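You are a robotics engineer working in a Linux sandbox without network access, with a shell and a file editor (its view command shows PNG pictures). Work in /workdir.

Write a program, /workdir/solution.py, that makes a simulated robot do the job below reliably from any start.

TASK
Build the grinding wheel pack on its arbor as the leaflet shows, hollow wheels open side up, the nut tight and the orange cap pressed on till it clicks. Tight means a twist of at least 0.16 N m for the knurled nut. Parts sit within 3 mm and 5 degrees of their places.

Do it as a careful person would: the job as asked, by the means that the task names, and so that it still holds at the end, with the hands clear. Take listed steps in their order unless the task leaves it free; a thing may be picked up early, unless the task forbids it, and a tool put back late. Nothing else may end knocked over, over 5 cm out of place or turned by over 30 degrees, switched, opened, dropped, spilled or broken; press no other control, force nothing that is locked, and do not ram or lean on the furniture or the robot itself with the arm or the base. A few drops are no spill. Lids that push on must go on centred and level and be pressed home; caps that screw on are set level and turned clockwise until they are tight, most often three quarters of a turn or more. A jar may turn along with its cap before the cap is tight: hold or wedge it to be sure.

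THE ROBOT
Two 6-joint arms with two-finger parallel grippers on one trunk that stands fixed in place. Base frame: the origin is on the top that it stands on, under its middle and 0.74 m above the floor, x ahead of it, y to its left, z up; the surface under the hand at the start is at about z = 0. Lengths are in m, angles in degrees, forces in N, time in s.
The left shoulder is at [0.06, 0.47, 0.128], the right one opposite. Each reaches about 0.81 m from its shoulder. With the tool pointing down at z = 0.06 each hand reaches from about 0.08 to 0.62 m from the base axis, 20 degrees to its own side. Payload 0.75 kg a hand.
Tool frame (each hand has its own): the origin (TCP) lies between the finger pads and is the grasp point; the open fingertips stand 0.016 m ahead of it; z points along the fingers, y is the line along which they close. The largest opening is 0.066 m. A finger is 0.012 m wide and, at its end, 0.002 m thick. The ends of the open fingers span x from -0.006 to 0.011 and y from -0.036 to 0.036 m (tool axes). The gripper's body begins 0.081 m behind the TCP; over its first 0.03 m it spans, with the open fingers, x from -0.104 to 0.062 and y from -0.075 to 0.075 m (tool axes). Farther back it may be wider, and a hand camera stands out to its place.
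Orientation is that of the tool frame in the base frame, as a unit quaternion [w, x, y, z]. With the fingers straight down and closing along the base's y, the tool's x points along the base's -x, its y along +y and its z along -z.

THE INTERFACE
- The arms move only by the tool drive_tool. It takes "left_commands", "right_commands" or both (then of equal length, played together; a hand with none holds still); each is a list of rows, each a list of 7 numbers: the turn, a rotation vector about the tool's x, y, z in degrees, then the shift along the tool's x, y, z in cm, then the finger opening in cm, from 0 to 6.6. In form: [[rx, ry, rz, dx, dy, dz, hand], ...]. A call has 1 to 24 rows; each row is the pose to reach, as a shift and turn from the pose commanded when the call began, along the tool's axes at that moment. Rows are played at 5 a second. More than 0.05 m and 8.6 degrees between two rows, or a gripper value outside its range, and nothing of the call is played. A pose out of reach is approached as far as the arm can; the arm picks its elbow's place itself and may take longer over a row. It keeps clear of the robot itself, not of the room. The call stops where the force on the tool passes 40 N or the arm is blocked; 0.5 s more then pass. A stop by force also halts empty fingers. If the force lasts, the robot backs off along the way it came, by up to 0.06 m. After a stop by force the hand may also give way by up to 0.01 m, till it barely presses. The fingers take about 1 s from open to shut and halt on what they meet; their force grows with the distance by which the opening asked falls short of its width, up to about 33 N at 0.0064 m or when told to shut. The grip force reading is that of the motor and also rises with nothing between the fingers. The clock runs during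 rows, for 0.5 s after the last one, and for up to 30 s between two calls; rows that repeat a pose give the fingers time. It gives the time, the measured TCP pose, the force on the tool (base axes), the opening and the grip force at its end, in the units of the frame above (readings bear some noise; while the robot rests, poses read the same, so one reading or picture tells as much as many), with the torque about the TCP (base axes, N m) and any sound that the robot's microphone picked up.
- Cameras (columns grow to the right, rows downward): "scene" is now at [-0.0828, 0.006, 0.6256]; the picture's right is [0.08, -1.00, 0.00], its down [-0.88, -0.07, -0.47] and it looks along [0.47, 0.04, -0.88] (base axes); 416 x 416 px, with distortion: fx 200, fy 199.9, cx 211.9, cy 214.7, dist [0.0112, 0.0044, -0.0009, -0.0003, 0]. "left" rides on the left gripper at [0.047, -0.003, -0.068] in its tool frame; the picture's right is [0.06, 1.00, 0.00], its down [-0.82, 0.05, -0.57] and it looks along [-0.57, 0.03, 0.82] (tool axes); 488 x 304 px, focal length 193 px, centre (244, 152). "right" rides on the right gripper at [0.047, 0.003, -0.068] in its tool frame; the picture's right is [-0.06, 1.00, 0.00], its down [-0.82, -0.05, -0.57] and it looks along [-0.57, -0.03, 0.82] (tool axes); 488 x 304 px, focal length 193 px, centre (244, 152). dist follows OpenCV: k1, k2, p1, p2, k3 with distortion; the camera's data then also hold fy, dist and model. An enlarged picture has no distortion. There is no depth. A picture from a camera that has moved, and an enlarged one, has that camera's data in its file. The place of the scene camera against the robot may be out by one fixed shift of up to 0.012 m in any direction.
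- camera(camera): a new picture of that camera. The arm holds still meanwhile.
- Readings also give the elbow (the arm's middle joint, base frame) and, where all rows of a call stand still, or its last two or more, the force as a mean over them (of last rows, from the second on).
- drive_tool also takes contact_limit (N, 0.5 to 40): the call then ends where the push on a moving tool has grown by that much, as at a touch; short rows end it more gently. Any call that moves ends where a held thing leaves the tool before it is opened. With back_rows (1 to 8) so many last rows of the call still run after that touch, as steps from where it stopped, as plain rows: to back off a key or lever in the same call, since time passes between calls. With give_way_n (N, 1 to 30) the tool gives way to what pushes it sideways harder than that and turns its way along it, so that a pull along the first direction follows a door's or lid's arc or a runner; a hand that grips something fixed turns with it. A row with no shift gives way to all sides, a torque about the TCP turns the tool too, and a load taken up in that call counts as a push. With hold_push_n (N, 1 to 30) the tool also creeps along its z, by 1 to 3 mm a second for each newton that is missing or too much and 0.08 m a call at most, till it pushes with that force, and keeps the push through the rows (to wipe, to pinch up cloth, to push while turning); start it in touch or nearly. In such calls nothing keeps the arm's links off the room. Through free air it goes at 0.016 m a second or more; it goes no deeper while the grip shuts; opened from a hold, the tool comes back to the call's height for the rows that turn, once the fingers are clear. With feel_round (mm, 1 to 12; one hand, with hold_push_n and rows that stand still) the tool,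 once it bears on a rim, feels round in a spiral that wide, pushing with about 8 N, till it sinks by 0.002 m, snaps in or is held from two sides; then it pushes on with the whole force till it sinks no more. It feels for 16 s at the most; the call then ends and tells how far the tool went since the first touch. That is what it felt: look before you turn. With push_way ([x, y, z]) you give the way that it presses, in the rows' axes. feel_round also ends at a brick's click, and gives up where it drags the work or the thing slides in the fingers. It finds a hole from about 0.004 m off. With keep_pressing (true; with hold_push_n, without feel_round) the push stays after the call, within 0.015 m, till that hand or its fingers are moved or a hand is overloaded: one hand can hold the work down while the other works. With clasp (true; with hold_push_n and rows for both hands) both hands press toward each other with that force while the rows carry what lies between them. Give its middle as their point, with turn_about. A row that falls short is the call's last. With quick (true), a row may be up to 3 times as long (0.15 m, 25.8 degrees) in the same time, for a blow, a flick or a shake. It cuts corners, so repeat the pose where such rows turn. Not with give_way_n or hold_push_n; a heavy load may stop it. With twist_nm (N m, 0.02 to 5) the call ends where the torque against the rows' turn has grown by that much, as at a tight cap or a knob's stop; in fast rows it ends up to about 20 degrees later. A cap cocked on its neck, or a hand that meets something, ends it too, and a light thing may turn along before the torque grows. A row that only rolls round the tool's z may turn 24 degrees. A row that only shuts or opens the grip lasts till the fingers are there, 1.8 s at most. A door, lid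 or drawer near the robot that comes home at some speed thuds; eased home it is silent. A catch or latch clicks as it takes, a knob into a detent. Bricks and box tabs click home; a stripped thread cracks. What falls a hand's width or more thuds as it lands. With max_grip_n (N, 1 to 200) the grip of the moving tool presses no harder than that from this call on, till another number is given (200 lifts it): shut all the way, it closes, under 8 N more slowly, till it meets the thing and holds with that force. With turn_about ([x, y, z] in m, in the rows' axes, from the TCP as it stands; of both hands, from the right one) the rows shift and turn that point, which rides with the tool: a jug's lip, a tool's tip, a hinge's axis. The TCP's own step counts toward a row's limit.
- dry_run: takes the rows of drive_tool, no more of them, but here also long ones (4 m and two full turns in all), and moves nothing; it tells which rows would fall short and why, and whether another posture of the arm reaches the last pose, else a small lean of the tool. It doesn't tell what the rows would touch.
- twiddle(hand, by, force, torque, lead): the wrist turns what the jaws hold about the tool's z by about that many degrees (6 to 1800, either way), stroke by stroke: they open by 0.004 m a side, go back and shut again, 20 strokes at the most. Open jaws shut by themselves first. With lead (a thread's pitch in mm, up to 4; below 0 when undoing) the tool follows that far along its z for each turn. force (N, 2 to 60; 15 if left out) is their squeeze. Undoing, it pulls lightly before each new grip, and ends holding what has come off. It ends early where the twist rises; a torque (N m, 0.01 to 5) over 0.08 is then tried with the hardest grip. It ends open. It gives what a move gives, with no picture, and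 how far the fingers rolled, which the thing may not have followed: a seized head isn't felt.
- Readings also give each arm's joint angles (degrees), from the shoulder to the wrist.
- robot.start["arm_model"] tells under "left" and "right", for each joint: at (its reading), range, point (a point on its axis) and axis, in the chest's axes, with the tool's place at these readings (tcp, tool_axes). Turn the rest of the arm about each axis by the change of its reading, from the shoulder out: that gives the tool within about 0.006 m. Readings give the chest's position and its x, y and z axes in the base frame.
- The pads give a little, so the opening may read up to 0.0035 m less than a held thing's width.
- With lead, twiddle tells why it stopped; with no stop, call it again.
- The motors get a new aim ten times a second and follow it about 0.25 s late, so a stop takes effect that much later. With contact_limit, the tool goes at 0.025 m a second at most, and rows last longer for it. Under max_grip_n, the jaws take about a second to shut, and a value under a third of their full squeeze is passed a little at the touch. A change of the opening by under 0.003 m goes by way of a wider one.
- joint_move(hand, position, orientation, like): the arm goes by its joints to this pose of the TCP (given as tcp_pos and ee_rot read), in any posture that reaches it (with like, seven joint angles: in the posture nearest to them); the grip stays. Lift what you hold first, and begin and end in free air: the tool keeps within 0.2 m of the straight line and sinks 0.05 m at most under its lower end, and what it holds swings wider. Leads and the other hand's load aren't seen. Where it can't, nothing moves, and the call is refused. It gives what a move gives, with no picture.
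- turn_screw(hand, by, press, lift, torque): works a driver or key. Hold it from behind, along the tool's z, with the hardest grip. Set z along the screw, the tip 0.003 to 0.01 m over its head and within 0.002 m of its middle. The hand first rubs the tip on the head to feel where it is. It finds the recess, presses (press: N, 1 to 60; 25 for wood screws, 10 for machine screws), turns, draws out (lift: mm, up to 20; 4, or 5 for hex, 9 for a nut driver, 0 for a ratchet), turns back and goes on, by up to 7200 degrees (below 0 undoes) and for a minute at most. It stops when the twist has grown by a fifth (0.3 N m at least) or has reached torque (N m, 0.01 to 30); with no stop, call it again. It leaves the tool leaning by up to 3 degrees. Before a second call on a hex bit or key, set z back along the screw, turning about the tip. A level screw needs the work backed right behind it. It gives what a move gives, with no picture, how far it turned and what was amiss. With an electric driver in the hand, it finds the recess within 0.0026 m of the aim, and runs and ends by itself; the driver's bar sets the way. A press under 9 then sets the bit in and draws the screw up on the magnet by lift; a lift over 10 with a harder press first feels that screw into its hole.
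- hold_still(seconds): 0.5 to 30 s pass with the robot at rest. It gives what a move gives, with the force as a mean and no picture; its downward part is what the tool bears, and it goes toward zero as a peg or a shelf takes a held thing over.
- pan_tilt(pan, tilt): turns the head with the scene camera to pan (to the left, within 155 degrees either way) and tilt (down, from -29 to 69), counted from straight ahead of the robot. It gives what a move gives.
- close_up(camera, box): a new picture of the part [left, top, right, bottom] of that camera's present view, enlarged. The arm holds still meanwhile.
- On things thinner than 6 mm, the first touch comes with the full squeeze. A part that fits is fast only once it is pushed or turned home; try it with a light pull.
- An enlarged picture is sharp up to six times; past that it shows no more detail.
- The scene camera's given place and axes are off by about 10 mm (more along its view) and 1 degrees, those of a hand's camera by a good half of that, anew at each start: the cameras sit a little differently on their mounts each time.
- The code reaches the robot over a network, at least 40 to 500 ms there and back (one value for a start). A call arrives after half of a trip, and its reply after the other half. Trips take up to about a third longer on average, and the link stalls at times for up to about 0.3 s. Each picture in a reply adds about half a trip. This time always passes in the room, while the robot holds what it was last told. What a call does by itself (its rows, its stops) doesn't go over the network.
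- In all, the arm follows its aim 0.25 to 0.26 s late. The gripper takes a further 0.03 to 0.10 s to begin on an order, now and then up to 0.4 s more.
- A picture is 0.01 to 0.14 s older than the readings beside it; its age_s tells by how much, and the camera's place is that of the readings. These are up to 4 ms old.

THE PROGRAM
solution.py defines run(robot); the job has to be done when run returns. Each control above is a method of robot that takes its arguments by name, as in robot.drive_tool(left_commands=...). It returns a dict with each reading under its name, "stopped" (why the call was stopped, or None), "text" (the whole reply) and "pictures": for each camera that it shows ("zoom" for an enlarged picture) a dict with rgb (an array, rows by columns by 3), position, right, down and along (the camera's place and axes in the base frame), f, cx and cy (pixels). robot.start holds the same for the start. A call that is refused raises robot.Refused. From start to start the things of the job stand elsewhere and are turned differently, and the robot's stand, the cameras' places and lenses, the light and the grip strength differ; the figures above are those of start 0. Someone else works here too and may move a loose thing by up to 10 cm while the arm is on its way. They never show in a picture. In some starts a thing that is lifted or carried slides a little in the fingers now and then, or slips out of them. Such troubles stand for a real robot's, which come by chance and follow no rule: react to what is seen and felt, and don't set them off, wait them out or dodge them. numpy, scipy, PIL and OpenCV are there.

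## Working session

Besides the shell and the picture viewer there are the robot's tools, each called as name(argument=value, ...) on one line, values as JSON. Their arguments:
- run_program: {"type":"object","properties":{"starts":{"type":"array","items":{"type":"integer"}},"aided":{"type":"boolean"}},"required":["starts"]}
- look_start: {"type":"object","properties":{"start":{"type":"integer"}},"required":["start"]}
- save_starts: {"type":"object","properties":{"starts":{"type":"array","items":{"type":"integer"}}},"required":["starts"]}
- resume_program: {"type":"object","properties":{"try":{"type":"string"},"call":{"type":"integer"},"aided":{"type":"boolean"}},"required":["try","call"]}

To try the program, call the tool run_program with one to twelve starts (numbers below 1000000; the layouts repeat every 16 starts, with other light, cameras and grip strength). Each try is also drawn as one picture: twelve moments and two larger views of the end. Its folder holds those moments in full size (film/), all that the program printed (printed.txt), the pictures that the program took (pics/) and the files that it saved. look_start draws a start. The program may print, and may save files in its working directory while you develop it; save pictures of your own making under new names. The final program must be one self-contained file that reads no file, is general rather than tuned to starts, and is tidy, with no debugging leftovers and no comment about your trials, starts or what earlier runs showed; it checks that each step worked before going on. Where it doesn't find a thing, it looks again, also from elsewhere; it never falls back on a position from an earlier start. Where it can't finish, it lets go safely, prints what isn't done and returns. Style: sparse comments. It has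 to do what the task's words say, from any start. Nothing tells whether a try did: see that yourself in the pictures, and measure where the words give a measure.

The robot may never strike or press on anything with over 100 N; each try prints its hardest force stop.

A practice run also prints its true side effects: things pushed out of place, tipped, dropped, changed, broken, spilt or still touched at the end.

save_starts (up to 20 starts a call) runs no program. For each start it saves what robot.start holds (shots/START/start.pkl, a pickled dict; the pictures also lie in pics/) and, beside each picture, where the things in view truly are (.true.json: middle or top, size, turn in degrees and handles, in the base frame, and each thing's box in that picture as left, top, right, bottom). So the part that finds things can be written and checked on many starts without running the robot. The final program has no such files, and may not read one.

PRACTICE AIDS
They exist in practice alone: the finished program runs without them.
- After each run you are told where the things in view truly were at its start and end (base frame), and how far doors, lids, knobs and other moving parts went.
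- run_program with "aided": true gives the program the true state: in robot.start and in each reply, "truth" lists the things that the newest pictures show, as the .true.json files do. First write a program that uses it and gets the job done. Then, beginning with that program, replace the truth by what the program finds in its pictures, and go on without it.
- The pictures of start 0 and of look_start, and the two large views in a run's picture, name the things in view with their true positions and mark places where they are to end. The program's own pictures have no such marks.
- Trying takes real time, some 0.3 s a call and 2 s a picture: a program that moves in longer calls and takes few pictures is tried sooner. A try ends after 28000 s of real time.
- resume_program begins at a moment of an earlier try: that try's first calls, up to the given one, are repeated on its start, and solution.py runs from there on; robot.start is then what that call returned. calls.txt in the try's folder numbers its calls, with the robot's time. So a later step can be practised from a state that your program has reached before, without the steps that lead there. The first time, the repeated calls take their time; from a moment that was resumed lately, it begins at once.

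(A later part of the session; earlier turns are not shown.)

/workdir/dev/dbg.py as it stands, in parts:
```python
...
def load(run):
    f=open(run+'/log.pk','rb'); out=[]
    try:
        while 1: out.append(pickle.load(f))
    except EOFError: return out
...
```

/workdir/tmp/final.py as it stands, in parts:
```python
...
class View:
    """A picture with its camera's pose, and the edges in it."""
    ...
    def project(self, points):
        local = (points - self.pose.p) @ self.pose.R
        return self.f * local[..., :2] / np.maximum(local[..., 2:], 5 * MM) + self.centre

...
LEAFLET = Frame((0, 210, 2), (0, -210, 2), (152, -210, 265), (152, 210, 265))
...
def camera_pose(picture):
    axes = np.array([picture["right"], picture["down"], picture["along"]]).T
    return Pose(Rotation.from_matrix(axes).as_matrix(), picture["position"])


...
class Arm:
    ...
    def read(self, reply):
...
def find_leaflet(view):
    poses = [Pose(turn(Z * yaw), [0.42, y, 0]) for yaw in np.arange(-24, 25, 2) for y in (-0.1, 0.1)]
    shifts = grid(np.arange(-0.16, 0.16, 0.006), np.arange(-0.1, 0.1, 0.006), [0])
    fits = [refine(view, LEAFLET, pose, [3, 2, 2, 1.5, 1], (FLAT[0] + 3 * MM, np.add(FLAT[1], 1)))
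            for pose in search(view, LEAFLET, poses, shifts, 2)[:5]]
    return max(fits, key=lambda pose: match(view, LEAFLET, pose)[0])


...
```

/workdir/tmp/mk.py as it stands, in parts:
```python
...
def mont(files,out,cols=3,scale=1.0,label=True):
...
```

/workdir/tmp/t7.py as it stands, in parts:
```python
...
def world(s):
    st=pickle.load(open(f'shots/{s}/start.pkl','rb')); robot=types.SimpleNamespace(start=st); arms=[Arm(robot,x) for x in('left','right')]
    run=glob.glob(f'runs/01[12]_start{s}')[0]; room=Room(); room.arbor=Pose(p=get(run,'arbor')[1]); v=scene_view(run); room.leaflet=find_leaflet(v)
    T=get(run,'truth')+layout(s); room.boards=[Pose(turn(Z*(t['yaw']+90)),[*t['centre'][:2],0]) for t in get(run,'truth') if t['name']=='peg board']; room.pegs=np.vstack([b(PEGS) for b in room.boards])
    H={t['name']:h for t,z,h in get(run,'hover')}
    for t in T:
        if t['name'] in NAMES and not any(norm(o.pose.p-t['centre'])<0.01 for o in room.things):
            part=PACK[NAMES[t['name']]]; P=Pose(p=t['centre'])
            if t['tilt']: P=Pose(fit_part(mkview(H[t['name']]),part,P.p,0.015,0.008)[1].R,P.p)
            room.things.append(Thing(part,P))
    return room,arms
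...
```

```bash
cd /workdir; sed -n 1400,1660p tmp/final.py; grep -h -e twist -e stroke -e tight runs/029_*/out.txt | cut -c1-150 | head -70
```

```text
            way = self.plan.mounting(arm, self.step, arm.load)
            if not way:
                return None
            if norm(arm.pose.p - way[1].p) > 0.015 or norm(turn_of(arm.pose.R @ way[1].R.T)) > 8:
                self.travel(arm, arm.reach(way[1]))
            view, score = self.check_load(arm)
            held = arm.pose @ arm.load.pose
            seen = refine(view, room.stack, room.arbor, [4, 3, 2, 1.5, 1, 1], (2 * MM, 0.2), (part.shape, held))
            lean = swing(held.z * np.sign(held.z[2]), Z)
            top = arm.pose.turned(lean, held.p).shifted(seen(Z * (TIP + part.height / 2)) - held.p)
            if norm(turn_of(lean)) < 8 and norm((top.p - arm.pose.p)[:2]) < 8 * MM:
                arm.settle(top.shifted(7 * MM * Z), 1.2 * MM, 3 * MM, 4)
                return top, (way[2] @ arm.load.pose).p[2] - part.height / 2
        raise Trouble("it doesn't keep still in the fingers")

    def wriggle(self, arm, goal, axis):
        """Goes down to a pose while twisting to and fro about the axis, as over a step in the shaft."""
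        heights = np.arange(0, (arm.pose.p - goal.p)[2] - 0.6 * MM, 1.2 * MM)[::-1]
        return arm.follow((goal.shifted(Z * height).turned(turn(Z * 8 * np.sin(i * np.pi / 4)), axis)
                           for i, height in enumerate(heights, 1)), contact_limit=18)

    def thread_on(self, arm, top, lowest):
        """Lowers the held part onto the arbor and lets it go. False if it doesn't go over the tip."""
        part, width = arm.load.part, arm.opening

        def foot():
            return TIP + (arm.pose.p - top.p)[2]

        def lower(height, twisting=False):
            goal = top.shifted(Z * (max(height, lowest) - TIP))
            for _ in range(3):
                if (arm.pose.p - goal.p)[2] > 2.5 * MM and abs(arm.opening - width) < MM and arm.force[2] < 16:
                    if twisting:
                        self.wriggle(arm, goal, (top @ arm.load.pose).p)
                    else:
                        arm.move(goal, 0.008, contact_limit=18)

        lower(TIP - 14 * MM, part in (NUT, CAP))
        if arm.opening < part.radius:
            raise Trouble("it slipped out of the fingers")
        if foot() > TIP - (3.5 if part is CAP else 6) * MM:
            arm.ease()
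            arm.move(top.shifted(HOVER * Z))
            return False
        if part is CAP:
            self.press_cap(arm)
        elif part is NUT:
            lower(seat_of(self.step) + THREAD, True)
        else:
            lower(SHOULDER + 6 * MM)
            lower(SHOULDER - 14 * MM, True)
            if foot() < SHOULDER - 7 * MM:
                lower(lowest)
        self.let_go(arm, release_for(self.step))
        self.leave_arbor(arm)
        return True

    def press_cap(self, arm):
        start = arm.pose.p
        for _ in range(25):
            if self.clicked() or arm.force[2] > 26 or norm(arm.pose.p - start) > 10 * MM or arm.nudge(-3 * MM * Z):
                break

    def clicked(self):
        return any("snap" in arm.sounds for arm in self.arms)

    def leave_arbor(self, arm):
        clear = arm.pose.shifted(Z * max(TIP + 0.03 - arm.pose.p[2], 0.015))
        if arm.move(clear) or arm.pose.p[2] < clear.p[2] - 6 * MM:
            arm.move(clear)

    def over_arbor(self, opening, roll=0):
        """Brings the nearer hand over the arbor, as upright as it can stand there."""
        arbor = self.room.arbor
        arm = min(self.arms, key=lambda arm: norm(arm.shoulder - arbor.p))
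        poses = (Pose(facing_down(arm.heading(arbor.p), lean) @ turn(Z * roll), arbor(Z * (TIP + 0.032))) for lean in range(0, 30, 4))
        postures = (arm.reach(pose) for pose in poses)
        self.travel(arm, next((joints for joints in postures if joints is not None), None))
        arm.fingers(opening)
        return arm, facing_down(arm.heading(arbor.p)) @ turn(Z * roll)

    def on_arbor(self, arm):
        """How well the part of this step shows on the arbor, seated or caught higher up, and the place of its foot."""
        part, room = PACK[self.step], self.room
        seat, screen = seat_of(self.step) + part.height / 2, (room.stack, room.arbor)
        view = arm.look(room.arbor(Z * max(seat, (seat + SHOULDER) / 2)), 0.055)
        heights = sorted(np.arange(max(seat - 3 * MM, SHOULDER - 8 * MM), TIP + part.height / 2 + 2 * MM, 1.5 * MM),
                         key=lambda height: -match(view, part.shape, Pose(p=room.arbor(Z * height)), screen, 3)[0])
        fits = [refine(view, part.shape, Pose(p=room.arbor(Z * height)), [3, 2, 1.5, 1, 1], (np.array([1, 1, 5]) * MM, 1), screen)
                for height in heights[:4] + [seat]]
        fits += [locate(view, part.shape, Pose(p=room.arbor(Z * height)), 3 * MM, 0, (3 * MM, 10), screen) for height in heights[:2]]
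        score, pose = max(((likeness(view, part, pose, screen), pose) for pose in fits), key=lambda fit: fit[0])
        return score, pose.p - Z * part.height / 2

    def fit_on(self):
        """Gets the part of this step onto the arbor."""
        part = PACK[self.step]
        if self.lost:
            self.lost = False
            if self.on_arbor(self.over_arbor(OPEN)[0])[0] > FAINT:
                return
        for _ in range(4):
            arm = self.pick(self.find(part))
            self.arms[0].sounds = self.arms[1].sounds = ""
            for _ in range(4):
                place = self.line_up(arm)
                if not place:
                    break
                if self.thread_on(arm, *place):
                    return
            self.set_down(arm)
        raise Trouble("it can't be got over the arbor's tip")

    def seat(self):
        """Makes sure that the part has slid right down; where it hangs, the fingertips help it on."""
        part, arbor = PACK[self.step], self.room.arbor
        rest = seat_of(self.step) + THREAD * (part is NUT)
        arm = next((arm for arm in self.arms if norm((arm.pose.p - arbor.p)[:2]) < 0.03), None) or self.over_arbor(OPEN)[0]
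        for roll in (90, 0, 45, -45, None):
            score, foot = self.on_arbor(arm)
            if score > 0.7 * FAINT and foot[2] < max(rest + 2.5 * MM, SHOULDER - 16 * MM):
                return
            if roll is None:
                raise Trouble("it isn't seen to sit in its place")
            arm, R = self.over_arbor(0.024, roll)
            if score > 0.7 * FAINT or roll == 45:
                hanging = foot[2] + part.rise if score > 0.7 * FAINT else TIP
                tips = max(rest + part.rise - 3 * MM, min(hanging - 12 * MM, SHOULDER - 5 * MM))
                goal = Pose(R, arbor(Z * tips) - R @ FINGERTIPS)
                arm.settle(goal.shifted(Z * (max(TIP, hanging) + 6 * MM - tips)))
                arm.move(goal.shifted(Z * (hanging + 6 * MM - tips)), 0.008, contact_limit=18)
                for _ in range(3):
                    if (arm.pose.p - goal.p)[2] > 2.5 * MM and arm.force[2] < 12:
                        self.wriggle(arm, goal, arbor.p)
                arm.ease()
                self.leave_arbor(arm)
                arm.fingers(0.05)

    def tighten(self, arm, idle, wanted):
        """Turns the gripped nut in small steps; gives the highest twist beyond that of the idle wrist."""
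        width, twist = arm.opening, 0
        for _ in range(16):
            if twist >= wanted or arm.opening < width - 1.5 * MM or arm.roll(4):
                break
            twist = max(twist, arm.torque[2] - idle)
        return twist

    def screw_down(self):
        """Runs the nut down stroke by stroke, and tightens it with a fresh grip once it resists."""
        arm, R = self.over_arbor(0.04, -150)
        seat, idle, snug, wanted = seat_of(self.step), [], False, TIGHT
        for _ in range(24):
            score, foot = self.on_arbor(arm)
            if score < FAINT or not seat - 3 * MM < foot[2] < seat + THREAD + 4 * MM:
                foot = self.room.arbor(Z * (seat + THREAD / 2))
            centre = foot + Z * (NUT.height + 1 * MM)
            arm.settle(Pose(R, centre), 1.2 * MM, 2 * MM, 3)
            arm.roll(5)
            idle.append(arm.torque[2])
            arm.fingers(0)
            if not arm.spans(NUT):
                raise Trouble("the fingers don't get hold of it")
            start, twist = arm.posture[5], 0
            if snug:
                twist = self.tighten(arm, np.median(idle), wanted)
                snug = twist > TIGHT / 2
            else:
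                snug = bool(arm.roll(250, twist_nm=0.1))
                idle += [] if snug else [arm.torque[2]]
            self.let_go(arm, 0.04)
            if not arm.settle(Pose(arm.pose.R, centre), 3 * MM, 4 * MM, 3):
                raise Trouble("the hand doesn't stay over it")
            if twist >= wanted:
                self.leave_arbor(arm)
                if self.on_arbor(arm)[1][2] > seat + 5 * MM:
                    raise Trouble("it is tight but stands too high")
                return
            if twist > TIGHT / 2:
                wanted = max(wanted - 0.03, 0.21)
            arm.roll(-abs(arm.posture[5] - start) - 5)
        raise Trouble("it doesn't get tight")

    def click_cap(self):
        """Presses on the cap with shut fingers, unless it has clicked already."""
        if not self.clicked():
            arm, R = self.over_arbor(0.008)
            score, foot = self.on_arbor(arm)
            above = Pose(R, self.room.arbor(Z * (max(foot[2], seat_of(self.step)) + CAP.height + 3 * MM)) - R @ FINGERTIPS)
            arm.settle(above)
            self.press_cap(arm)
            arm.ease()
            self.leave_arbor(arm)
            if not self.clicked():
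                raise Trouble("it doesn't click")
        self.seat()

    # The whole job

    def make_safe(self):
        """Leaves both hands empty and clear of things."""
        for arm in self.arms:
            if arm.load:
                arm.fingers(0)
                if arm.opening > 5 * MM:
                    self.set_down(arm)
                else:
                    arm.load, self.lost = None, True
            if not arm.parked:
                arm.ease()
                arm.fingers(max(arm.aim, arm.opening + 5 * MM))
                self.withdraw(arm)

    def persist(self, action, tries, recover=()):
        """Repeats an action that runs into trouble, after setting things right."""
        for attempt in range(tries):
            try:
                for remedy in recover if attempt else ():
                    remedy()
                return action()
            except Trouble as trouble:
                if attempt == tries - 1:
                    raise

    def note_failure(self):
        """Has the next grasp come from another side."""
        self.plan.failed += [arm.pose.R for arm in self.arms if not arm.parked]

    def build(self):
        self.persist(self.set_up, 3, [self.make_safe])
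        self.persist(lambda: self.seek(PACK), 2, [self.make_safe])
        while self.step < len(PACK):
            part = PACK[self.step]
            self.persist(self.fit_on, 12, [self.note_failure, self.make_safe, self.survey])
            self.persist(self.click_cap if part is CAP else self.seat, 3, [self.make_safe])
            if part is NUT:
                self.persist(self.screw_down, 3, [self.make_safe])
            self.step += 1
            self.room.stack, self.plan.failed, self.doubted = Arbor.after(self.step), [], []
        for arm in self.arms:
            self.persist(lambda: self.park(arm), 3, [self.make_safe])

    def give_up(self, reason):
        left = ", ".join(part.name for part in PACK[self.step:])
        print(f"Not done: {left or 'taking the hands clear'} ({reason}).")
        for arm in self.arms:
            try:
                self.persist(self.make_safe, 2)
                self.park(arm)
            except Trouble as trouble:
                print(f"The {arm.side} hand isn't parked: {trouble}.")


def run(robot):
    job = Job(robot)
    try:
        job.build()
        print("The pack is built, the nut is tight and the cap has clicked.")
    except (Trouble, robot.Refused) as trouble:
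        job.give_up(trouble)
[288 476s]   stroke 145.29 -104.27 [0.6 1.1] [-0.5 -1.7 -1.3] False [-1.5  0.4 -0.7]
[297 488s]   stroke 145.25 -104.48 [0.7 0.7] [-0.7 -2.1  1.2] False [-1.2  0.2 -0.3]
[304 499s]   stroke 146.16 -103.42 [0.9 0.5] [-1.4  4.7 -0.2] False [ 2.   1.2 -4.5]
[313 511s]   stroke 144.96 -104.47 [0.5 0.9] [-2.6  3.2  0.1] False [ 0.7  0.6 -0.4]
[321 522s]   stroke 145.39 -104.39 [0.4 0.9] [-3.1  5.8 -0.1] False [ 0.5  0.7 -1.3]
[329 534s]   stroke 145.28 -104.18 [0.9 0.6] [-1.8  4.7  0.6] False [ 0.9  0.8 -1. ]
[337 546s]   stroke 145.37 -104.16 [0.8 0.8] [-0.6 -0.5  2.7] False [ 0.6  0.8 -0.3]
[345 558s]   stroke 145.55 -103.96 [0.9 0.8] [-1.8  3.2  0. ] False [ 0.2  0.6 -0.4]
[352 569s]   stroke 146.06 -21.03 [0.8 1. ] [-0.8  4.7  5.7] True [-0.8  6.7 -0.7]
[363 580s]    twist 141.46 3.1 0.8 28.4
[364 581s]    twist 137.48 3.8 0.8 28.4
[364 581s]   stroke 144.98 137.48 [1.  0.5] [-2.7  2.2  0.7] True [-1.5 -3.3 -0.5]
[297 473s]   stroke -144.93 104.09 [0.4 1.1] [-1.1 -2.6 -0.4] False [ 1.5 -1.2 -5.8]
[305 483s]   stroke -146.07 103.58 [0.5 0.8] [0.9 9.1 1.4] False [-0.2 -0.5 -0.6]
[313 494s]   stroke -144.78 104.69 [0.3 0.9] [3.3 3.8 0.2] False [ 0.3 -0.4 -2.6]
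[320 504s]   stroke -146.05 103.33 [0.5 0.9] [-2.  -2.7  1.6] False [-1.9  1.   0.6]
[330 516s]   stroke -144.62 104.52 [0.5 0.8] [1.5 9.1 0.5] False [-0.1 -0.7  0.1]
[337 526s]   stroke -146.1 103.68 [0.9 0.7] [-1.8 -9.1 -0.2] False [-0.4 -0.4 -1.4]
[346 538s]   stroke -145.61 104.05 [0.8 0.8] [ -3.2 -13.   -0.1] False [-1.9  0.4 -1.9]
[356 550s]   stroke -144.91 104.62 [0.9 0.8] [2.9 5.1 0. ] False [ 0.7 -1.5 -0.8]
[365 561s]   stroke -145.63 24.73 [0.8 0.2] [ 0.3 -0.2  1.1] True [-0.8 -1.7  0.3]
[374 570s]    twist -141.58 3.9 0.8 28.9
[374 570s]   stroke -144.98 -141.58 [0.2 0.7] [ 4.8 11.2  0.7] True [2.  0.7 1.1]
[339 604s]   stroke -145.37 104.22 [0.3 0.6] [-4.5 -9.5  0.4] False [ 0.5  0.1 -0.7]
[348 618s]   stroke -144.79 104.56 [0.5 0.8] [-2.8 -6.7  0.2] False [-0.  -0.1 -0.5]
[357 632s]   stroke -145.12 104.47 [0.6 0.5] [-3.9 -7.7  0.4] False [ 1.1 -0.5 -1.5]
[363 643s]   stroke -145.12 104.26 [0.8 0.5] [-2.8 -5.6  0. ] False [-0.2  0.7 -0.9]
[369 653s]   stroke -145.24 104.46 [0.6 0.8] [-1.4 -3.1  0.1] False [-1.1  0.4 -0.3]
[375 664s]   stroke -144.9 104.54 [0.7 0.8] [-5.7 -9.4  1. ] False [-1.   0.1 -0.4]
[381 674s]   stroke -144.88 104.6 [0.5 0.9] [-5.2 -6.9  0.6] False [-0.9  0.5 -0.1]
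[388 686s]   stroke -146.09 103.3 [0.6 1.2] [4.8 9.3 0.2] False [ 0.7 -1.   1.6]
[397 699s]   stroke -145.62 45.1 [1.2 0.7] [-4.1 -4.1  6.3] True [-5.3 -2.8  0.4]
[408 712s]    twist -141.53 1.9 0.6 28.4
[409 713s]    twist -137.61 3.5 0.6 28.4
[409 713s]   stroke -144.96 -137.61 [0.7 0.6] [ 1.  -1.9 -0.2] True [-2.2 -2.2  0.4]
[299 589s]   stroke -145.75 103.82 [0.3 0.6] [-3.1 -3.9  1.1] False [-2.2 -0.4 -0.4]
[307 602s]   stroke -145.47 103.88 [0.7 0.9] [-1.6 -4.6  0.4] False [-2.6 -0.2 -0.8]
[316 617s]   stroke -145.28 104.37 [0.6 0.2] [-3.2 -3.6  2.6] False [-4.6  1.9 -0.4]
[327 633s]   stroke -144.82 104.35 [0.6 0.6] [ -8.3 -14.3   0.1] False [-5.6  2.1 -1.4]
[337 648s]   stroke -145.32 104.42 [0.9 0.7] [-0.6 -3.8  0. ] False [-2.4 -0.1 -1.1]
[345 662s]   stroke -145.7 103.79 [0.9 0.7] [-0.6 -3.6  0.4] False [-2.3 -0.3 -0.5]
[354 677s]   stroke -144.96 105.07 [0.3 0.7] [-4.1 -7.6 -0.1] False [-3.2  0.6 -1. ]
[363 691s]   stroke -144.89 104.55 [0.6 0.9] [-4.1 -9.7  0.1] False [-2.9  0.4 -1.7]
[372 706s]   stroke -144.9 56.15 [0.9 0.9] [-5.4 -8.9  0.4] True [-11.3  -2.9  -1.4]
[383 719s]    twist -141.67 2.6 0.7 27.6
[384 720s]    twist -137.58 3.3 0.7 27.6
[385 721s]    twist -133.7 3.1 0.7 27.6
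[386 722s]    twist -129.71 2.9 0.7 27.7
[387 724s]    twist -125.84 4.0 0.7 27.2
[387 724s]   stroke -145.02 -125.84 [0.9 0.9] [ 1.9 -3.6  3.6] True [ 6.2 -0.  -0.2]
[295 457s]   stroke -145.71 103.45 [1.1 1. ] [ 0.4  7.4 -0.1] False [-2.1 -0.9 -1.3]
[303 468s]   stroke -145.57 104.01 [0.7 1. ] [-1.9 -6.9  0.4] False [-3.4  0.4 -0.7]
[311 478s]   stroke -145.34 103.94 [1.2 1.4] [-1.7 -2.6  0.9] False [-3.5  0.  -0.8]
[320 491s]   stroke -145.29 104.28 [0.4 0.9] [-1.5 -3.1 -0.4] False [-4.4  0.8 -0.9]
[328 502s]   stroke -145.08 104.18 [0.9 1. ] [-1.7 -4.4 -0.2] False [-3.4  0.2 -0.3]
[336 512s]   stroke -145.61 103.97 [1.1 0.7] [-2.3 -6.3 -0.3] False [-3.9  0.   0.2]
[345 524s]   stroke -145.45 104.15 [0.9 1. ] [-4.  -7.9 -0.1] False [-4.5  0.6 -0.7]
[353 534s]   stroke -145.32 103.88 [1.1 0.8] [-1.7 -2.3 -0.3] False [-4.2  0.6 -1. ]
[362 546s]   stroke -145.41 103.69 [0.8 1. ] [-0.3  0.8  1.3] True [-3.  -0.5 -3.9]
[372 557s]    twist -141.71 2.7 1.0 28.3
[373 558s]    twist -137.56 3.2 1.0 28.3
[374 558s]    twist -133.95 4.3 1.0 28.3
[374 558s]   stroke -144.87 -133.95 [1.  0.8] [ 0.1 -5.4 -0.8] True [ 1.3  2.3 -0. ]
[298 488s]   stroke -145.09 104.45 [0.7 0.8] [-4.2 -9.5  1.1] False [-2.  -0.3 -1.7]
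[307 500s]   stroke -145.29 104.52 [0.6 0.9] [-3.6 -9.4 -0.7] False [-2.3  0.9 -0.5]
[315 511s]   stroke -145.46 103.96 [0.8 1. ] [-3.3 -3.8  0.3] False [-1.7  0.2 -1.8]
[324 523s]   stroke -144.96 104.44 [0.8 1.5] [ -3.8 -10.2  -0.3] False [-1.2 -0.2 -1.2]
[333 535s]   stroke -145.15 104.44 [0.8 0.6] [-5.3 -8.8 -0.3] False [-4.1  1.8  0.5]
[344 548s]   stroke -145.25 104.44 [0.9 1.2] [ 1.7  0.6 -0.3] False [-0.2 -1.4 -0.4]
[352 560s]   stroke -145.25 104.46 [1.  1.3] [ -4.8 -11.5   0.3] False [-1.  -0.5 -0.5]
```

```bash
cd /workdir; grep -n "DEV" dev/*.py | cut -c1-220; cat tmp/build.py
```

```text
dev/b_fit.py:1:from a_geo import *  # DEV
dev/c_models.py:1:from b_fit import *  # DEV
dev/d_arm.py:1:from c_models import *  # DEV
dev/d_arm.py:2:from dbg import note, shot, keep  # DEV
dev/d_arm.py:96:        if reply.get("heard"): note('   heard', reply["heard"])  # DEV
dev/d_arm.py:149:                note('   stopped', stopped[:90])  # DEV
dev/d_arm.py:170:            note('   settle', (self.pose.p - target.p) / MM, turn_of(self.pose.R @ target.R.T), self.force)  # DEV
dev/d_arm.py:217:        note('mount', self.side, seen.p / MM, turn_of(seen.R), match(view, fingers, seen)[0])  # DEV
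dev/d_arm.py:252:    note('calibrated', fit.x[:3], fit.x[3:15], fit.x[15:], 'worst', abs(fit.fun[25:]).max())  # DEV
dev/e_find.py:1:from d_arm import *  # DEV
dev/f_room.py:1:from e_find import *  # DEV
dev/g_plan.py:1:from f_room import *  # DEV
dev/h_job.py:1:from g_plan import *  # DEV
dev/h_job.py:61:            note('scene arbor', score, seen.p / MM, turn_of(seen.R))  # DEV
dev/h_job.py:76:                note('  sighting', arm.side, score, pose.p / MM, turn_of(pose.R)); shot('arbor', view, (shape, pose))  # DEV
dev/h_job.py:97:        note('leaflet', room.leaflet.p / MM, match(view, LEAFLET, room.leaflet)[0], 'boards', [b.p / MM for b in room.boards], len(room.pegs))  # DEV
dev/h_job.py:112:                if thing not in self.room.things: note('  found', thing.part.name, thing.trust, thing.pose.p / MM, angle(thing.pose.z, Z))  # DEV
dev/h_job.py:129:                shot('seek', view)  # DEV
dev/h_job.py:160:        note('  inspect', part.name, score, angle(pose.z, Z), 'alike', likeness(view, part, alike), angle(alike.z, Z))  # DEV
dev/h_job.py:163:        note('    rival', rivalry(view, part, pose), (pose.p - thing.pose.p) / MM); shot('far', view, (part.shape, pose))  # DEV
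dev/h_job.py:172:        note('    rested', thing.pose.p / MM, angle(thing.pose.z, Z), likeness(view, part, thing.pose))  # DEV
dev/h_job.py:181:        note('  track', score, match(view, part.shape, pose)[0], (pose.p - thing.pose.p) / MM, angle(pose.z, thing.pose.z)); shot('near', view, (part.shape, pose))  # DEV
dev/h_job.py:198:        note('  in hand', score, (arm.pose.inv @ pose).p / MM, angle(pose.z, expected.z), 'free', other, (arm.pose.inv @ moved).p / MM, angle(moved.z, expected.z), 'was', load.pose.p / MM, arm.opening / 
dev/h_job.py:201:        shot('held', view, (part.shape, pose))  # DEV
dev/h_job.py:215:                note('  grasp', chosen.side, 'lean', angle(grip.z, -Z), angle(grip.z, -thing.pose.z), chosen.reach(grip))  # DEV
dev/h_job.py:247:        note('  at grip', (arm.pose.p - grip.p) / MM, arm.force)  # DEV
dev/h_job.py:252:        note('  shut', arm.opening / MM, held.p / MM)  # DEV
dev/h_job.py:270:        note('  set down', thing.pose.p / MM, angle(thing.pose.z, Z), arm.force)  # DEV
dev/h_job.py:296:            note('  arbor offset', (seen(Z * TIP) - room.arbor(Z * TIP)) / MM, match(view, room.stack, seen, (part.shape, held))[0]); shot('over', view, (room.stack, seen, (part.shape, held)))  # DEV
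dev/h_job.py:301:                note('  over tip', (arm.pose.p - top.p) / MM, arm.force)  # DEV
dev/h_job.py:326:                    note('  lowered', twisting, max(height, lowest) / MM, foot() / MM, (arm.pose.p - top.p)[:2] / MM, arm.force, arm.opening / MM)  # DEV
dev/h_job.py:353:            note('   press', (arm.pose.p - self.room.arbor.p) / MM, arm.force)  # DEV
dev/h_job.py:384:        note('  on arbor', score, (pose.p - room.arbor(Z * seat)) / MM, angle(pose.z, Z), 'at seat', likeness(view, part, fits[4], screen)); shot('seated', view, (part.shape, pose, screen))  # DEV
dev/h_job.py:427:                        note('  helped on', (arm.pose.p - goal.p) / MM, arm.force)  # DEV
dev/h_job.py:439:            note('   twist', arm.posture[5], arm.torque[2] * 10, idle * 10, arm.opening / MM)  # DEV
dev/h_job.py:464:            note('  stroke', start, arm.posture[5], np.array(idle[-2:]) * 10, arm.force, snug, (arm.pose.p - centre) / MM)  # DEV
dev/h_job.py:516:                note('TROUBLE', trouble)  # DEV
dev/h_job.py:529:            note('STEP', self.step, part.name)  # DEV
import re,glob
out=['"""Builds the grinding wheel pack on its arbor, tightens the nut and clicks the cap on."""']
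for f in sorted(glob.glob('/workdir/dev/[a-h]_*.py')):
    L=[l for l in open(f).read().split('\n') if not l.rstrip().endswith('# DEV')]
    t='\n'.join(L).strip('\n')
    out.append(t)
s=out[0]+'\n'+'\n\n\n'.join(out[1:])+'\n'
open('/workdir/tmp/final.py','w').write(s)
compile(s,'final','exec'); print(len(s.split('\n')),'lines; longest',max(map(len,s.split('\n'))))
```

```bash
cd /workdir; ls shots | tr '\n' ' '; ls shots/0 shots/0/pics; cat tmp/mk.py; ls runs/029_start38 runs/029_start38/pics | head -30
```

```text
0 1 10 11 12 13 14 15 2 3 4 5 6 7 8 9 shots/0:
pics
start.pkl

shots/0/pics:
000_left.json
000_left.png
000_left.true.json
000_right.json
000_right.png
000_right.true.json
000_scene.json
000_scene.png
000_scene.true.json
import sys, cv2, numpy as np
def mont(files,out,cols=3,scale=1.0,label=True):
    ims=[cv2.imread(f) if isinstance(f,str) else f for f in files]
    h=max(i.shape[0] for i in ims); w=max(i.shape[1] for i in ims)
    h=int(h*scale);w=int(w*scale)
    rows=(len(ims)+cols-1)//cols
    M=np.zeros((rows*h,cols*w,3),np.uint8)
    for k,i in enumerate(ims):
        i=cv2.resize(i,None,fx=scale,fy=scale,interpolation=cv2.INTER_CUBIC if scale>1 else cv2.INTER_AREA)[:h,:w]
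        if label and isinstance(files[k],str): cv2.putText(i,files[k].split('/')[-1][:-4],(3,14),0,0.45,(0,0,255),1)
        M[(k//cols)*h:(k//cols)*h+i.shape[0],(k%cols)*w:(k%cols)*w+i.shape[1]]=i
    cv2.imwrite(out,M)
if __name__=='__main__':
    mont(sys.argv[4:],sys.argv[1],int(sys.argv[2]),float(sys.argv[3]))
runs/029_start38:
calls.txt
dbg
film
film.png
keep
log.pk
out.txt
pics
printed.txt
solution.py
views.pk

runs/029_start38/pics:
000_left.json
000_left.png
000_right.json
000_right.png
000_scene.json
000_scene.png
002_zoom.json
002_zoom.png
005_zoom.json
005_zoom.png
006_zoom.json
006_zoom.png
007_zoom.json
007_zoom.png
010_zoom.json
010_zoom.png
```

```bash
cd /workdir; cat > tmp/leaf.py <<'E'
import sys,pickle,glob
sys.path.insert(0,'tmp')
from final import *
from mk import mont
ims=[]
for s in range(16):
    st=pickle.load(open(f'shots/{s}/start.pkl','rb'))
    p=st['pictures']['scene']
    v=View(p,camera_pose(p))
    L=find_leaflet(v)
    c=np.float32(v.project(L(LEAFLET.corners)))
    W,H=420,300
    M=cv2.getPerspectiveTransform(c,np.float32([[0,H],[W,H],[W,0],[0,0]]))
    im=cv2.warpPerspective(p['rgb'][...,::-1].copy(),M,(W,H),flags=cv2.INTER_CUBIC)
    cv2.putText(im,str(s),(3,20),0,0.7,(0,0,255),2)
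    ims.append(im)
mont(ims,'tmp/m.png',4,0.9)
E
python3 tmp/leaf.py
```

```text
(no output)
```

View /workdir/tmp/m.png

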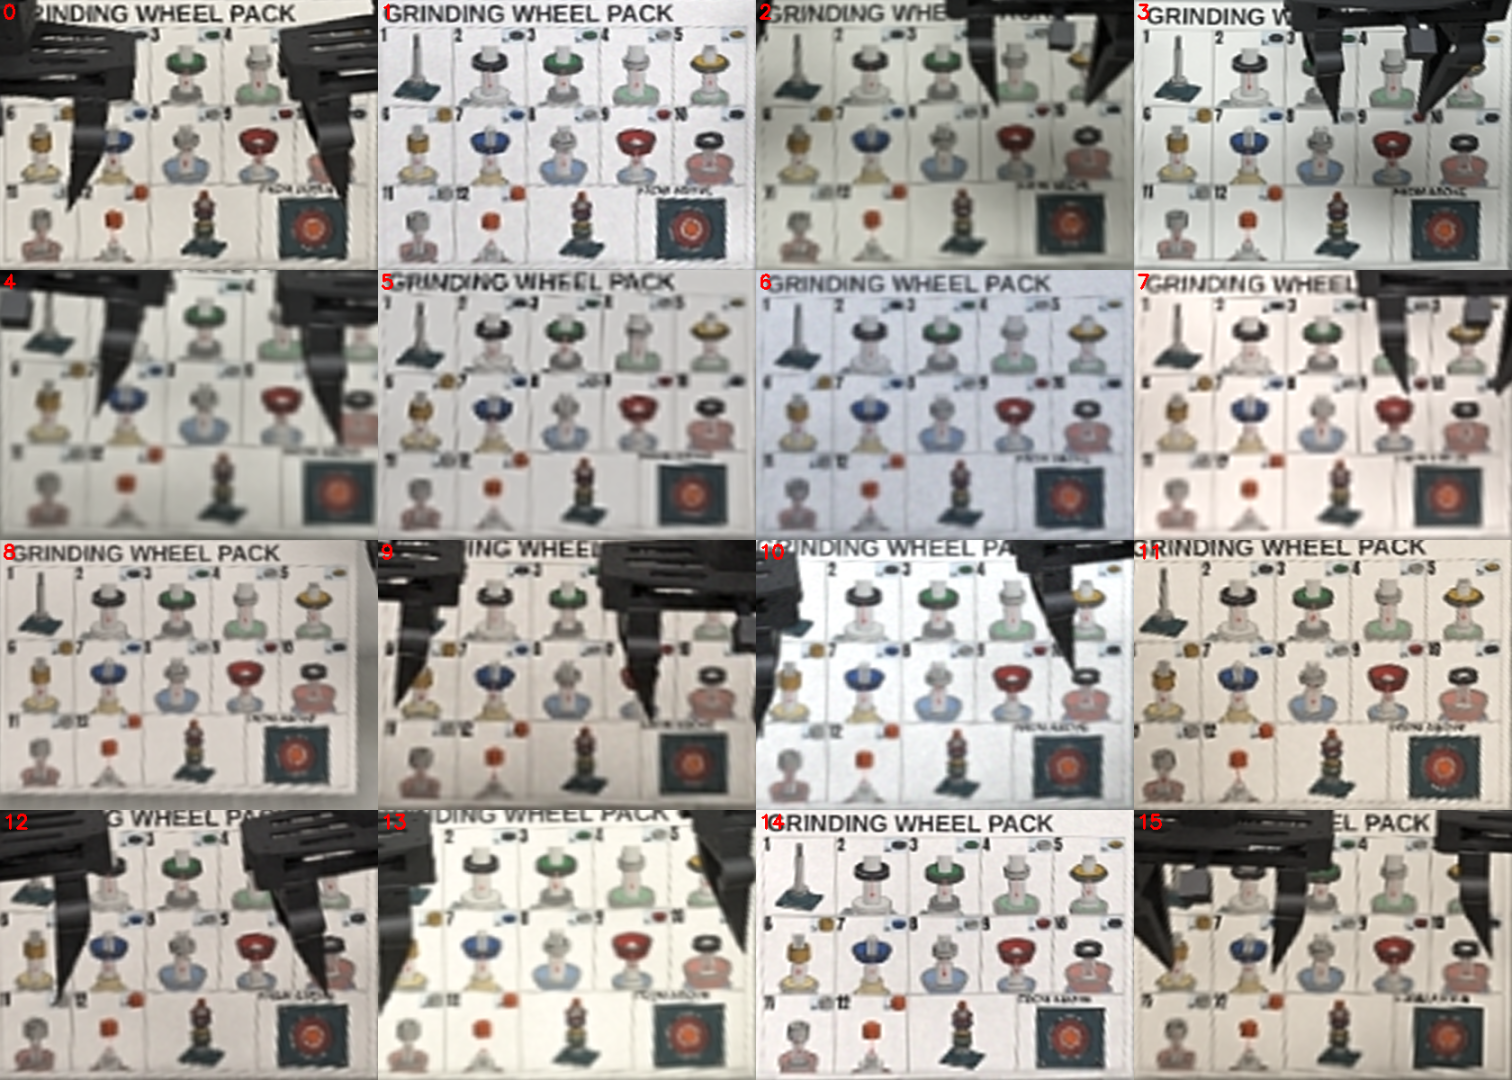

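```bash
cd /workdir; for f in dev/[a-h]_*.py; do awk -v f=$f 'length>120 && !/# DEV$/ {print f":"NR":"$0}' $f; done; python3 - <<'E'
import ast,collections
src=open('/workdir/tmp/final.py').read()
t=ast.parse(src)
names=collections.Counter()
for n in ast.walk(t):
    if isinstance(n,ast.Name) and isinstance(n.ctx,ast.Load): names[n.id]+=1
    if isinstance(n,ast.Attribute) and isinstance(n.ctx,ast.Load): names[n.attr]+=1
for n in ast.walk(t):
    if isinstance(n,(ast.FunctionDef,ast.ClassDef)) and not names[n.name] and not n.name.startswith('__'): print('unused def',n.name)
    if isinstance(n,ast.Attribute) and isinstance(n.ctx,ast.Store) and not names[n.attr]: print('unused attr',n.attr,n.lineno)
    if isinstance(n,ast.Name) and isinstance(n.ctx,ast.Store) and not names[n.id] and n.id!='_': print('unused name',n.id,n.lineno)
for f in ast.walk(t):
    if isinstance(f,ast.FunctionDef):
        st={n.id for n in ast.walk(f) if isinstance(n,ast.Name) and isinstance(n.ctx,ast.Store)}|{a.arg for a in f.args.args}
        ld={n.id for n in ast.walk(f) if isinstance(n,ast.Name) and isinstance(n.ctx,ast.Load)}
        if st-ld-{'_','self'}: print(f.name,st-ld-{'_','self'})
E
cat tmp/full.py; sed -n 495,560p dev/h_job.py
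```

```text
dev/b_fit.py:125:        solid = np.zeros((int((self.high - self.low + 2 * self.RIM) / self.CELL), int((self.radius + self.RIM) / self.CELL)), np.uint8)
dev/c_models.py:24:    sections = np.array([(-72, -31, 28, 4, 28), (-52, -26, 26, 4, 28), (-24, -16.1, 16.4, 3, 20), (16, -1.4, 8.4, 0, 1.9)])
dev/d_arm.py:200:                view.free[view.silhouette(tool(points[(points[:, 2] < (near + 1) * MM) & (points[:, 2] > (far - 1) * MM)]), 3)] = 0
dev/e_find.py:5:AXES = np.c_[np.sqrt(1 - (1 - GOLDEN / 75) ** 2)[:, None] * np.c_[np.cos(2.4 * GOLDEN), np.sin(2.4 * GOLDEN)], 1 - GOLDEN / 75]
dev/e_find.py:106:    poses = search(view, part.shape, [upright(point, way * Z) for way in ((1, -1) if part.hollow else (1,))], shifts, blur)
dev/f_room.py:22:BASES = [(Shape([(0, 0), (108, 0), (108, 20), (78, 20), (78, 190), (0, 190)]), Pose(p=[0.06, y, 0])) for y in (0.47, -0.47)]
dev/f_room.py:81:        return (self.stack.distance(self.arbor.inv(point + (eye - point) * share)) > 0.6 * radius * (1 - share[:, 0])).all()
dev/g_plan.py:67:        """The best way to bring a held part onto the arbor: its cost and the tool's poses over the tip and at its lowest."""
dev/g_plan.py:140:        lifts = [lift for lift in np.arange(0, most, 0.5 * MM) if room.floor_gaps(tool(fingers) + Z * lift).min() > margin]
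dev/g_plan.py:164:        cost = norm(spots - arm.pose.p, axis=1) * 0.3 + abs(norm(spots - arm.shoulder, axis=1) - 0.38) - 3 * np.minimum(room_at, 0.09)
dev/h_job.py:38:            joints = [arm.solve(start.shifted(way * distance * share), arm.posture) for share in (0.15, 0.3, 0.5, 0.75, 1)]
dev/h_job.py:70:            for roll, lean, short in ((0, 0, 0.05), (60, 25, 0), (-60, 5, 0.02), (0, 30, 0.02), (30, 10, 0.06), (-30, 20, 0.03)):
dev/h_job.py:72:                postures = (arm.reach(Pose(facing_down(heading, lean + more) @ turn(Z * roll), point)) for more in range(0, 25, 5))
dev/h_job.py:75:                score, pose = find_arbor(view, shape, self.room.arbor, *((0.02, 0.008, 0, 0) if count else (0.035, 0.016, 4, 4)))
dev/h_job.py:99:        room.things = [thing for thing in room.things if not room.in_sight(view.pose.p, thing.pose.p, thing.part.radius)]
dev/h_job.py:120:        points += [room.arbor.p + turn(Z * way) @ behind * out for way, out in ((0, 0.07), (0, 0.14), (90, 0.07), (-90, 0.07), (180, 0.07))]
dev/h_job.py:134:            return max((thing for thing in self.room.things if thing.part is part), key=lambda thing: thing.trust, default=None)
dev/h_job.py:149:                level = locate(view, part.shape, upright(point, Z * np.sign(pose.z[2])), 2 * MM, 0, (np.array([20, 20, 0.4]) * MM, 0.1))
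dev/h_job.py:170:                room.boards[i] = refine(view, BOARD, board, [10, 6, 3, 2], (np.array([3, 3, 0.05]) * MM, [0.02, 0.02, 0.5]))
dev/h_job.py:208:        """Brings a hand before a thing, looking at it anew until grasp and picture agree. Gives the arm and the grasp."""
dev/h_job.py:216:                if chosen is arm and norm(arm.pose.p - standoff.p) < 0.025 and norm(turn_of(arm.pose.R @ grip.R.T)) < 12:
dev/h_job.py:367:        poses = (Pose(facing_down(arm.heading(arbor.p), lean) @ turn(Z * roll), arbor(Z * (TIP + 0.032))) for lean in range(0, 30, 4))
dev/h_job.py:380:        fits = [refine(view, part.shape, Pose(p=room.arbor(Z * height)), [3, 2, 1.5, 1, 1], (np.array([1, 1, 5]) * MM, 1), screen)
dev/h_job.py:382:        fits += [locate(view, part.shape, Pose(p=room.arbor(Z * height)), 3 * MM, 0, (3 * MM, 10), screen) for height in heights[:2]]
dev/h_job.py:410:        arm = next((arm for arm in self.arms if norm((arm.pose.p - arbor.p)[:2]) < 0.03), None) or self.over_arbor(OPEN)[0]
dev/h_job.py:483:            above = Pose(R, self.room.arbor(Z * (max(foot[2], seat_of(self.step)) + CAP.height + 3 * MM)) - R @ FINGERTIPS)
unused def run
edges {'eye'}
edges {'eye'}
line_up {'score'}
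click_cap {'score'}
import sys; sys.path.insert(0,'/workdir/dev')
from h_job import *
from dbg import Logged, save_job, keep_views
import traceback
def run(robot):
    job=Job(Logged(robot)); keep_views(job)
    try:
        job.build(); print('done')
    except Exception as e:
        note(traceback.format_exc()); print('FAILED',job.step,repr(e))
    save_job(job)
        """Leaves both hands empty and clear of things."""
        for arm in self.arms:
            if arm.load:
                arm.fingers(0)
                if arm.opening > 5 * MM:
                    self.set_down(arm)
                else:
                    arm.load, self.lost = None, True
            if not arm.parked:
                arm.ease()
                arm.fingers(max(arm.aim, arm.opening + 5 * MM))
                self.withdraw(arm)

    def persist(self, action, tries, recover=()):
        """Repeats an action that runs into trouble, after setting things right."""
        for attempt in range(tries):
            try:
                for remedy in recover if attempt else ():
                    remedy()
                return action()
            except Trouble as trouble:
                note('TROUBLE', trouble)  # DEV
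                if attempt == tries - 1:
                    raise

    def note_failure(self):
        """Has the next grasp come from another side."""
        self.plan.failed += [arm.pose.R for arm in self.arms if not arm.parked]

    def build(self):
        self.persist(self.set_up, 3, [self.make_safe])
        self.persist(lambda: self.seek(PACK), 2, [self.make_safe])
        while self.step < len(PACK):
            part = PACK[self.step]
            note('STEP', self.step, part.name)  # DEV
            self.persist(self.fit_on, 12, [self.note_failure, self.make_safe, self.survey])
            self.persist(self.click_cap if part is CAP else self.seat, 3, [self.make_safe])
            if part is NUT:
                self.persist(self.screw_down, 3, [self.make_safe])
            self.step += 1
            self.room.stack, self.plan.failed, self.doubted = Arbor.after(self.step), [], []
        for arm in self.arms:
            self.persist(lambda: self.park(arm), 3, [self.make_safe])

    def give_up(self, reason):
        left = ", ".join(part.name for part in PACK[self.step:])
        print(f"Not done: {left or 'taking the hands clear'} ({reason}).")
        for arm in self.arms:
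            try:
                self.persist(self.make_safe, 2)
                self.park(arm)
            except Trouble as trouble:
                print(f"The {arm.side} hand isn't parked: {trouble}.")


def run(robot):
    job = Job(robot)
    try:
        job.build()
        print("The pack is built, the nut is tight and the cap has clicked.")
    except (Trouble, robot.Refused) as trouble:
        job.give_up(trouble)
```

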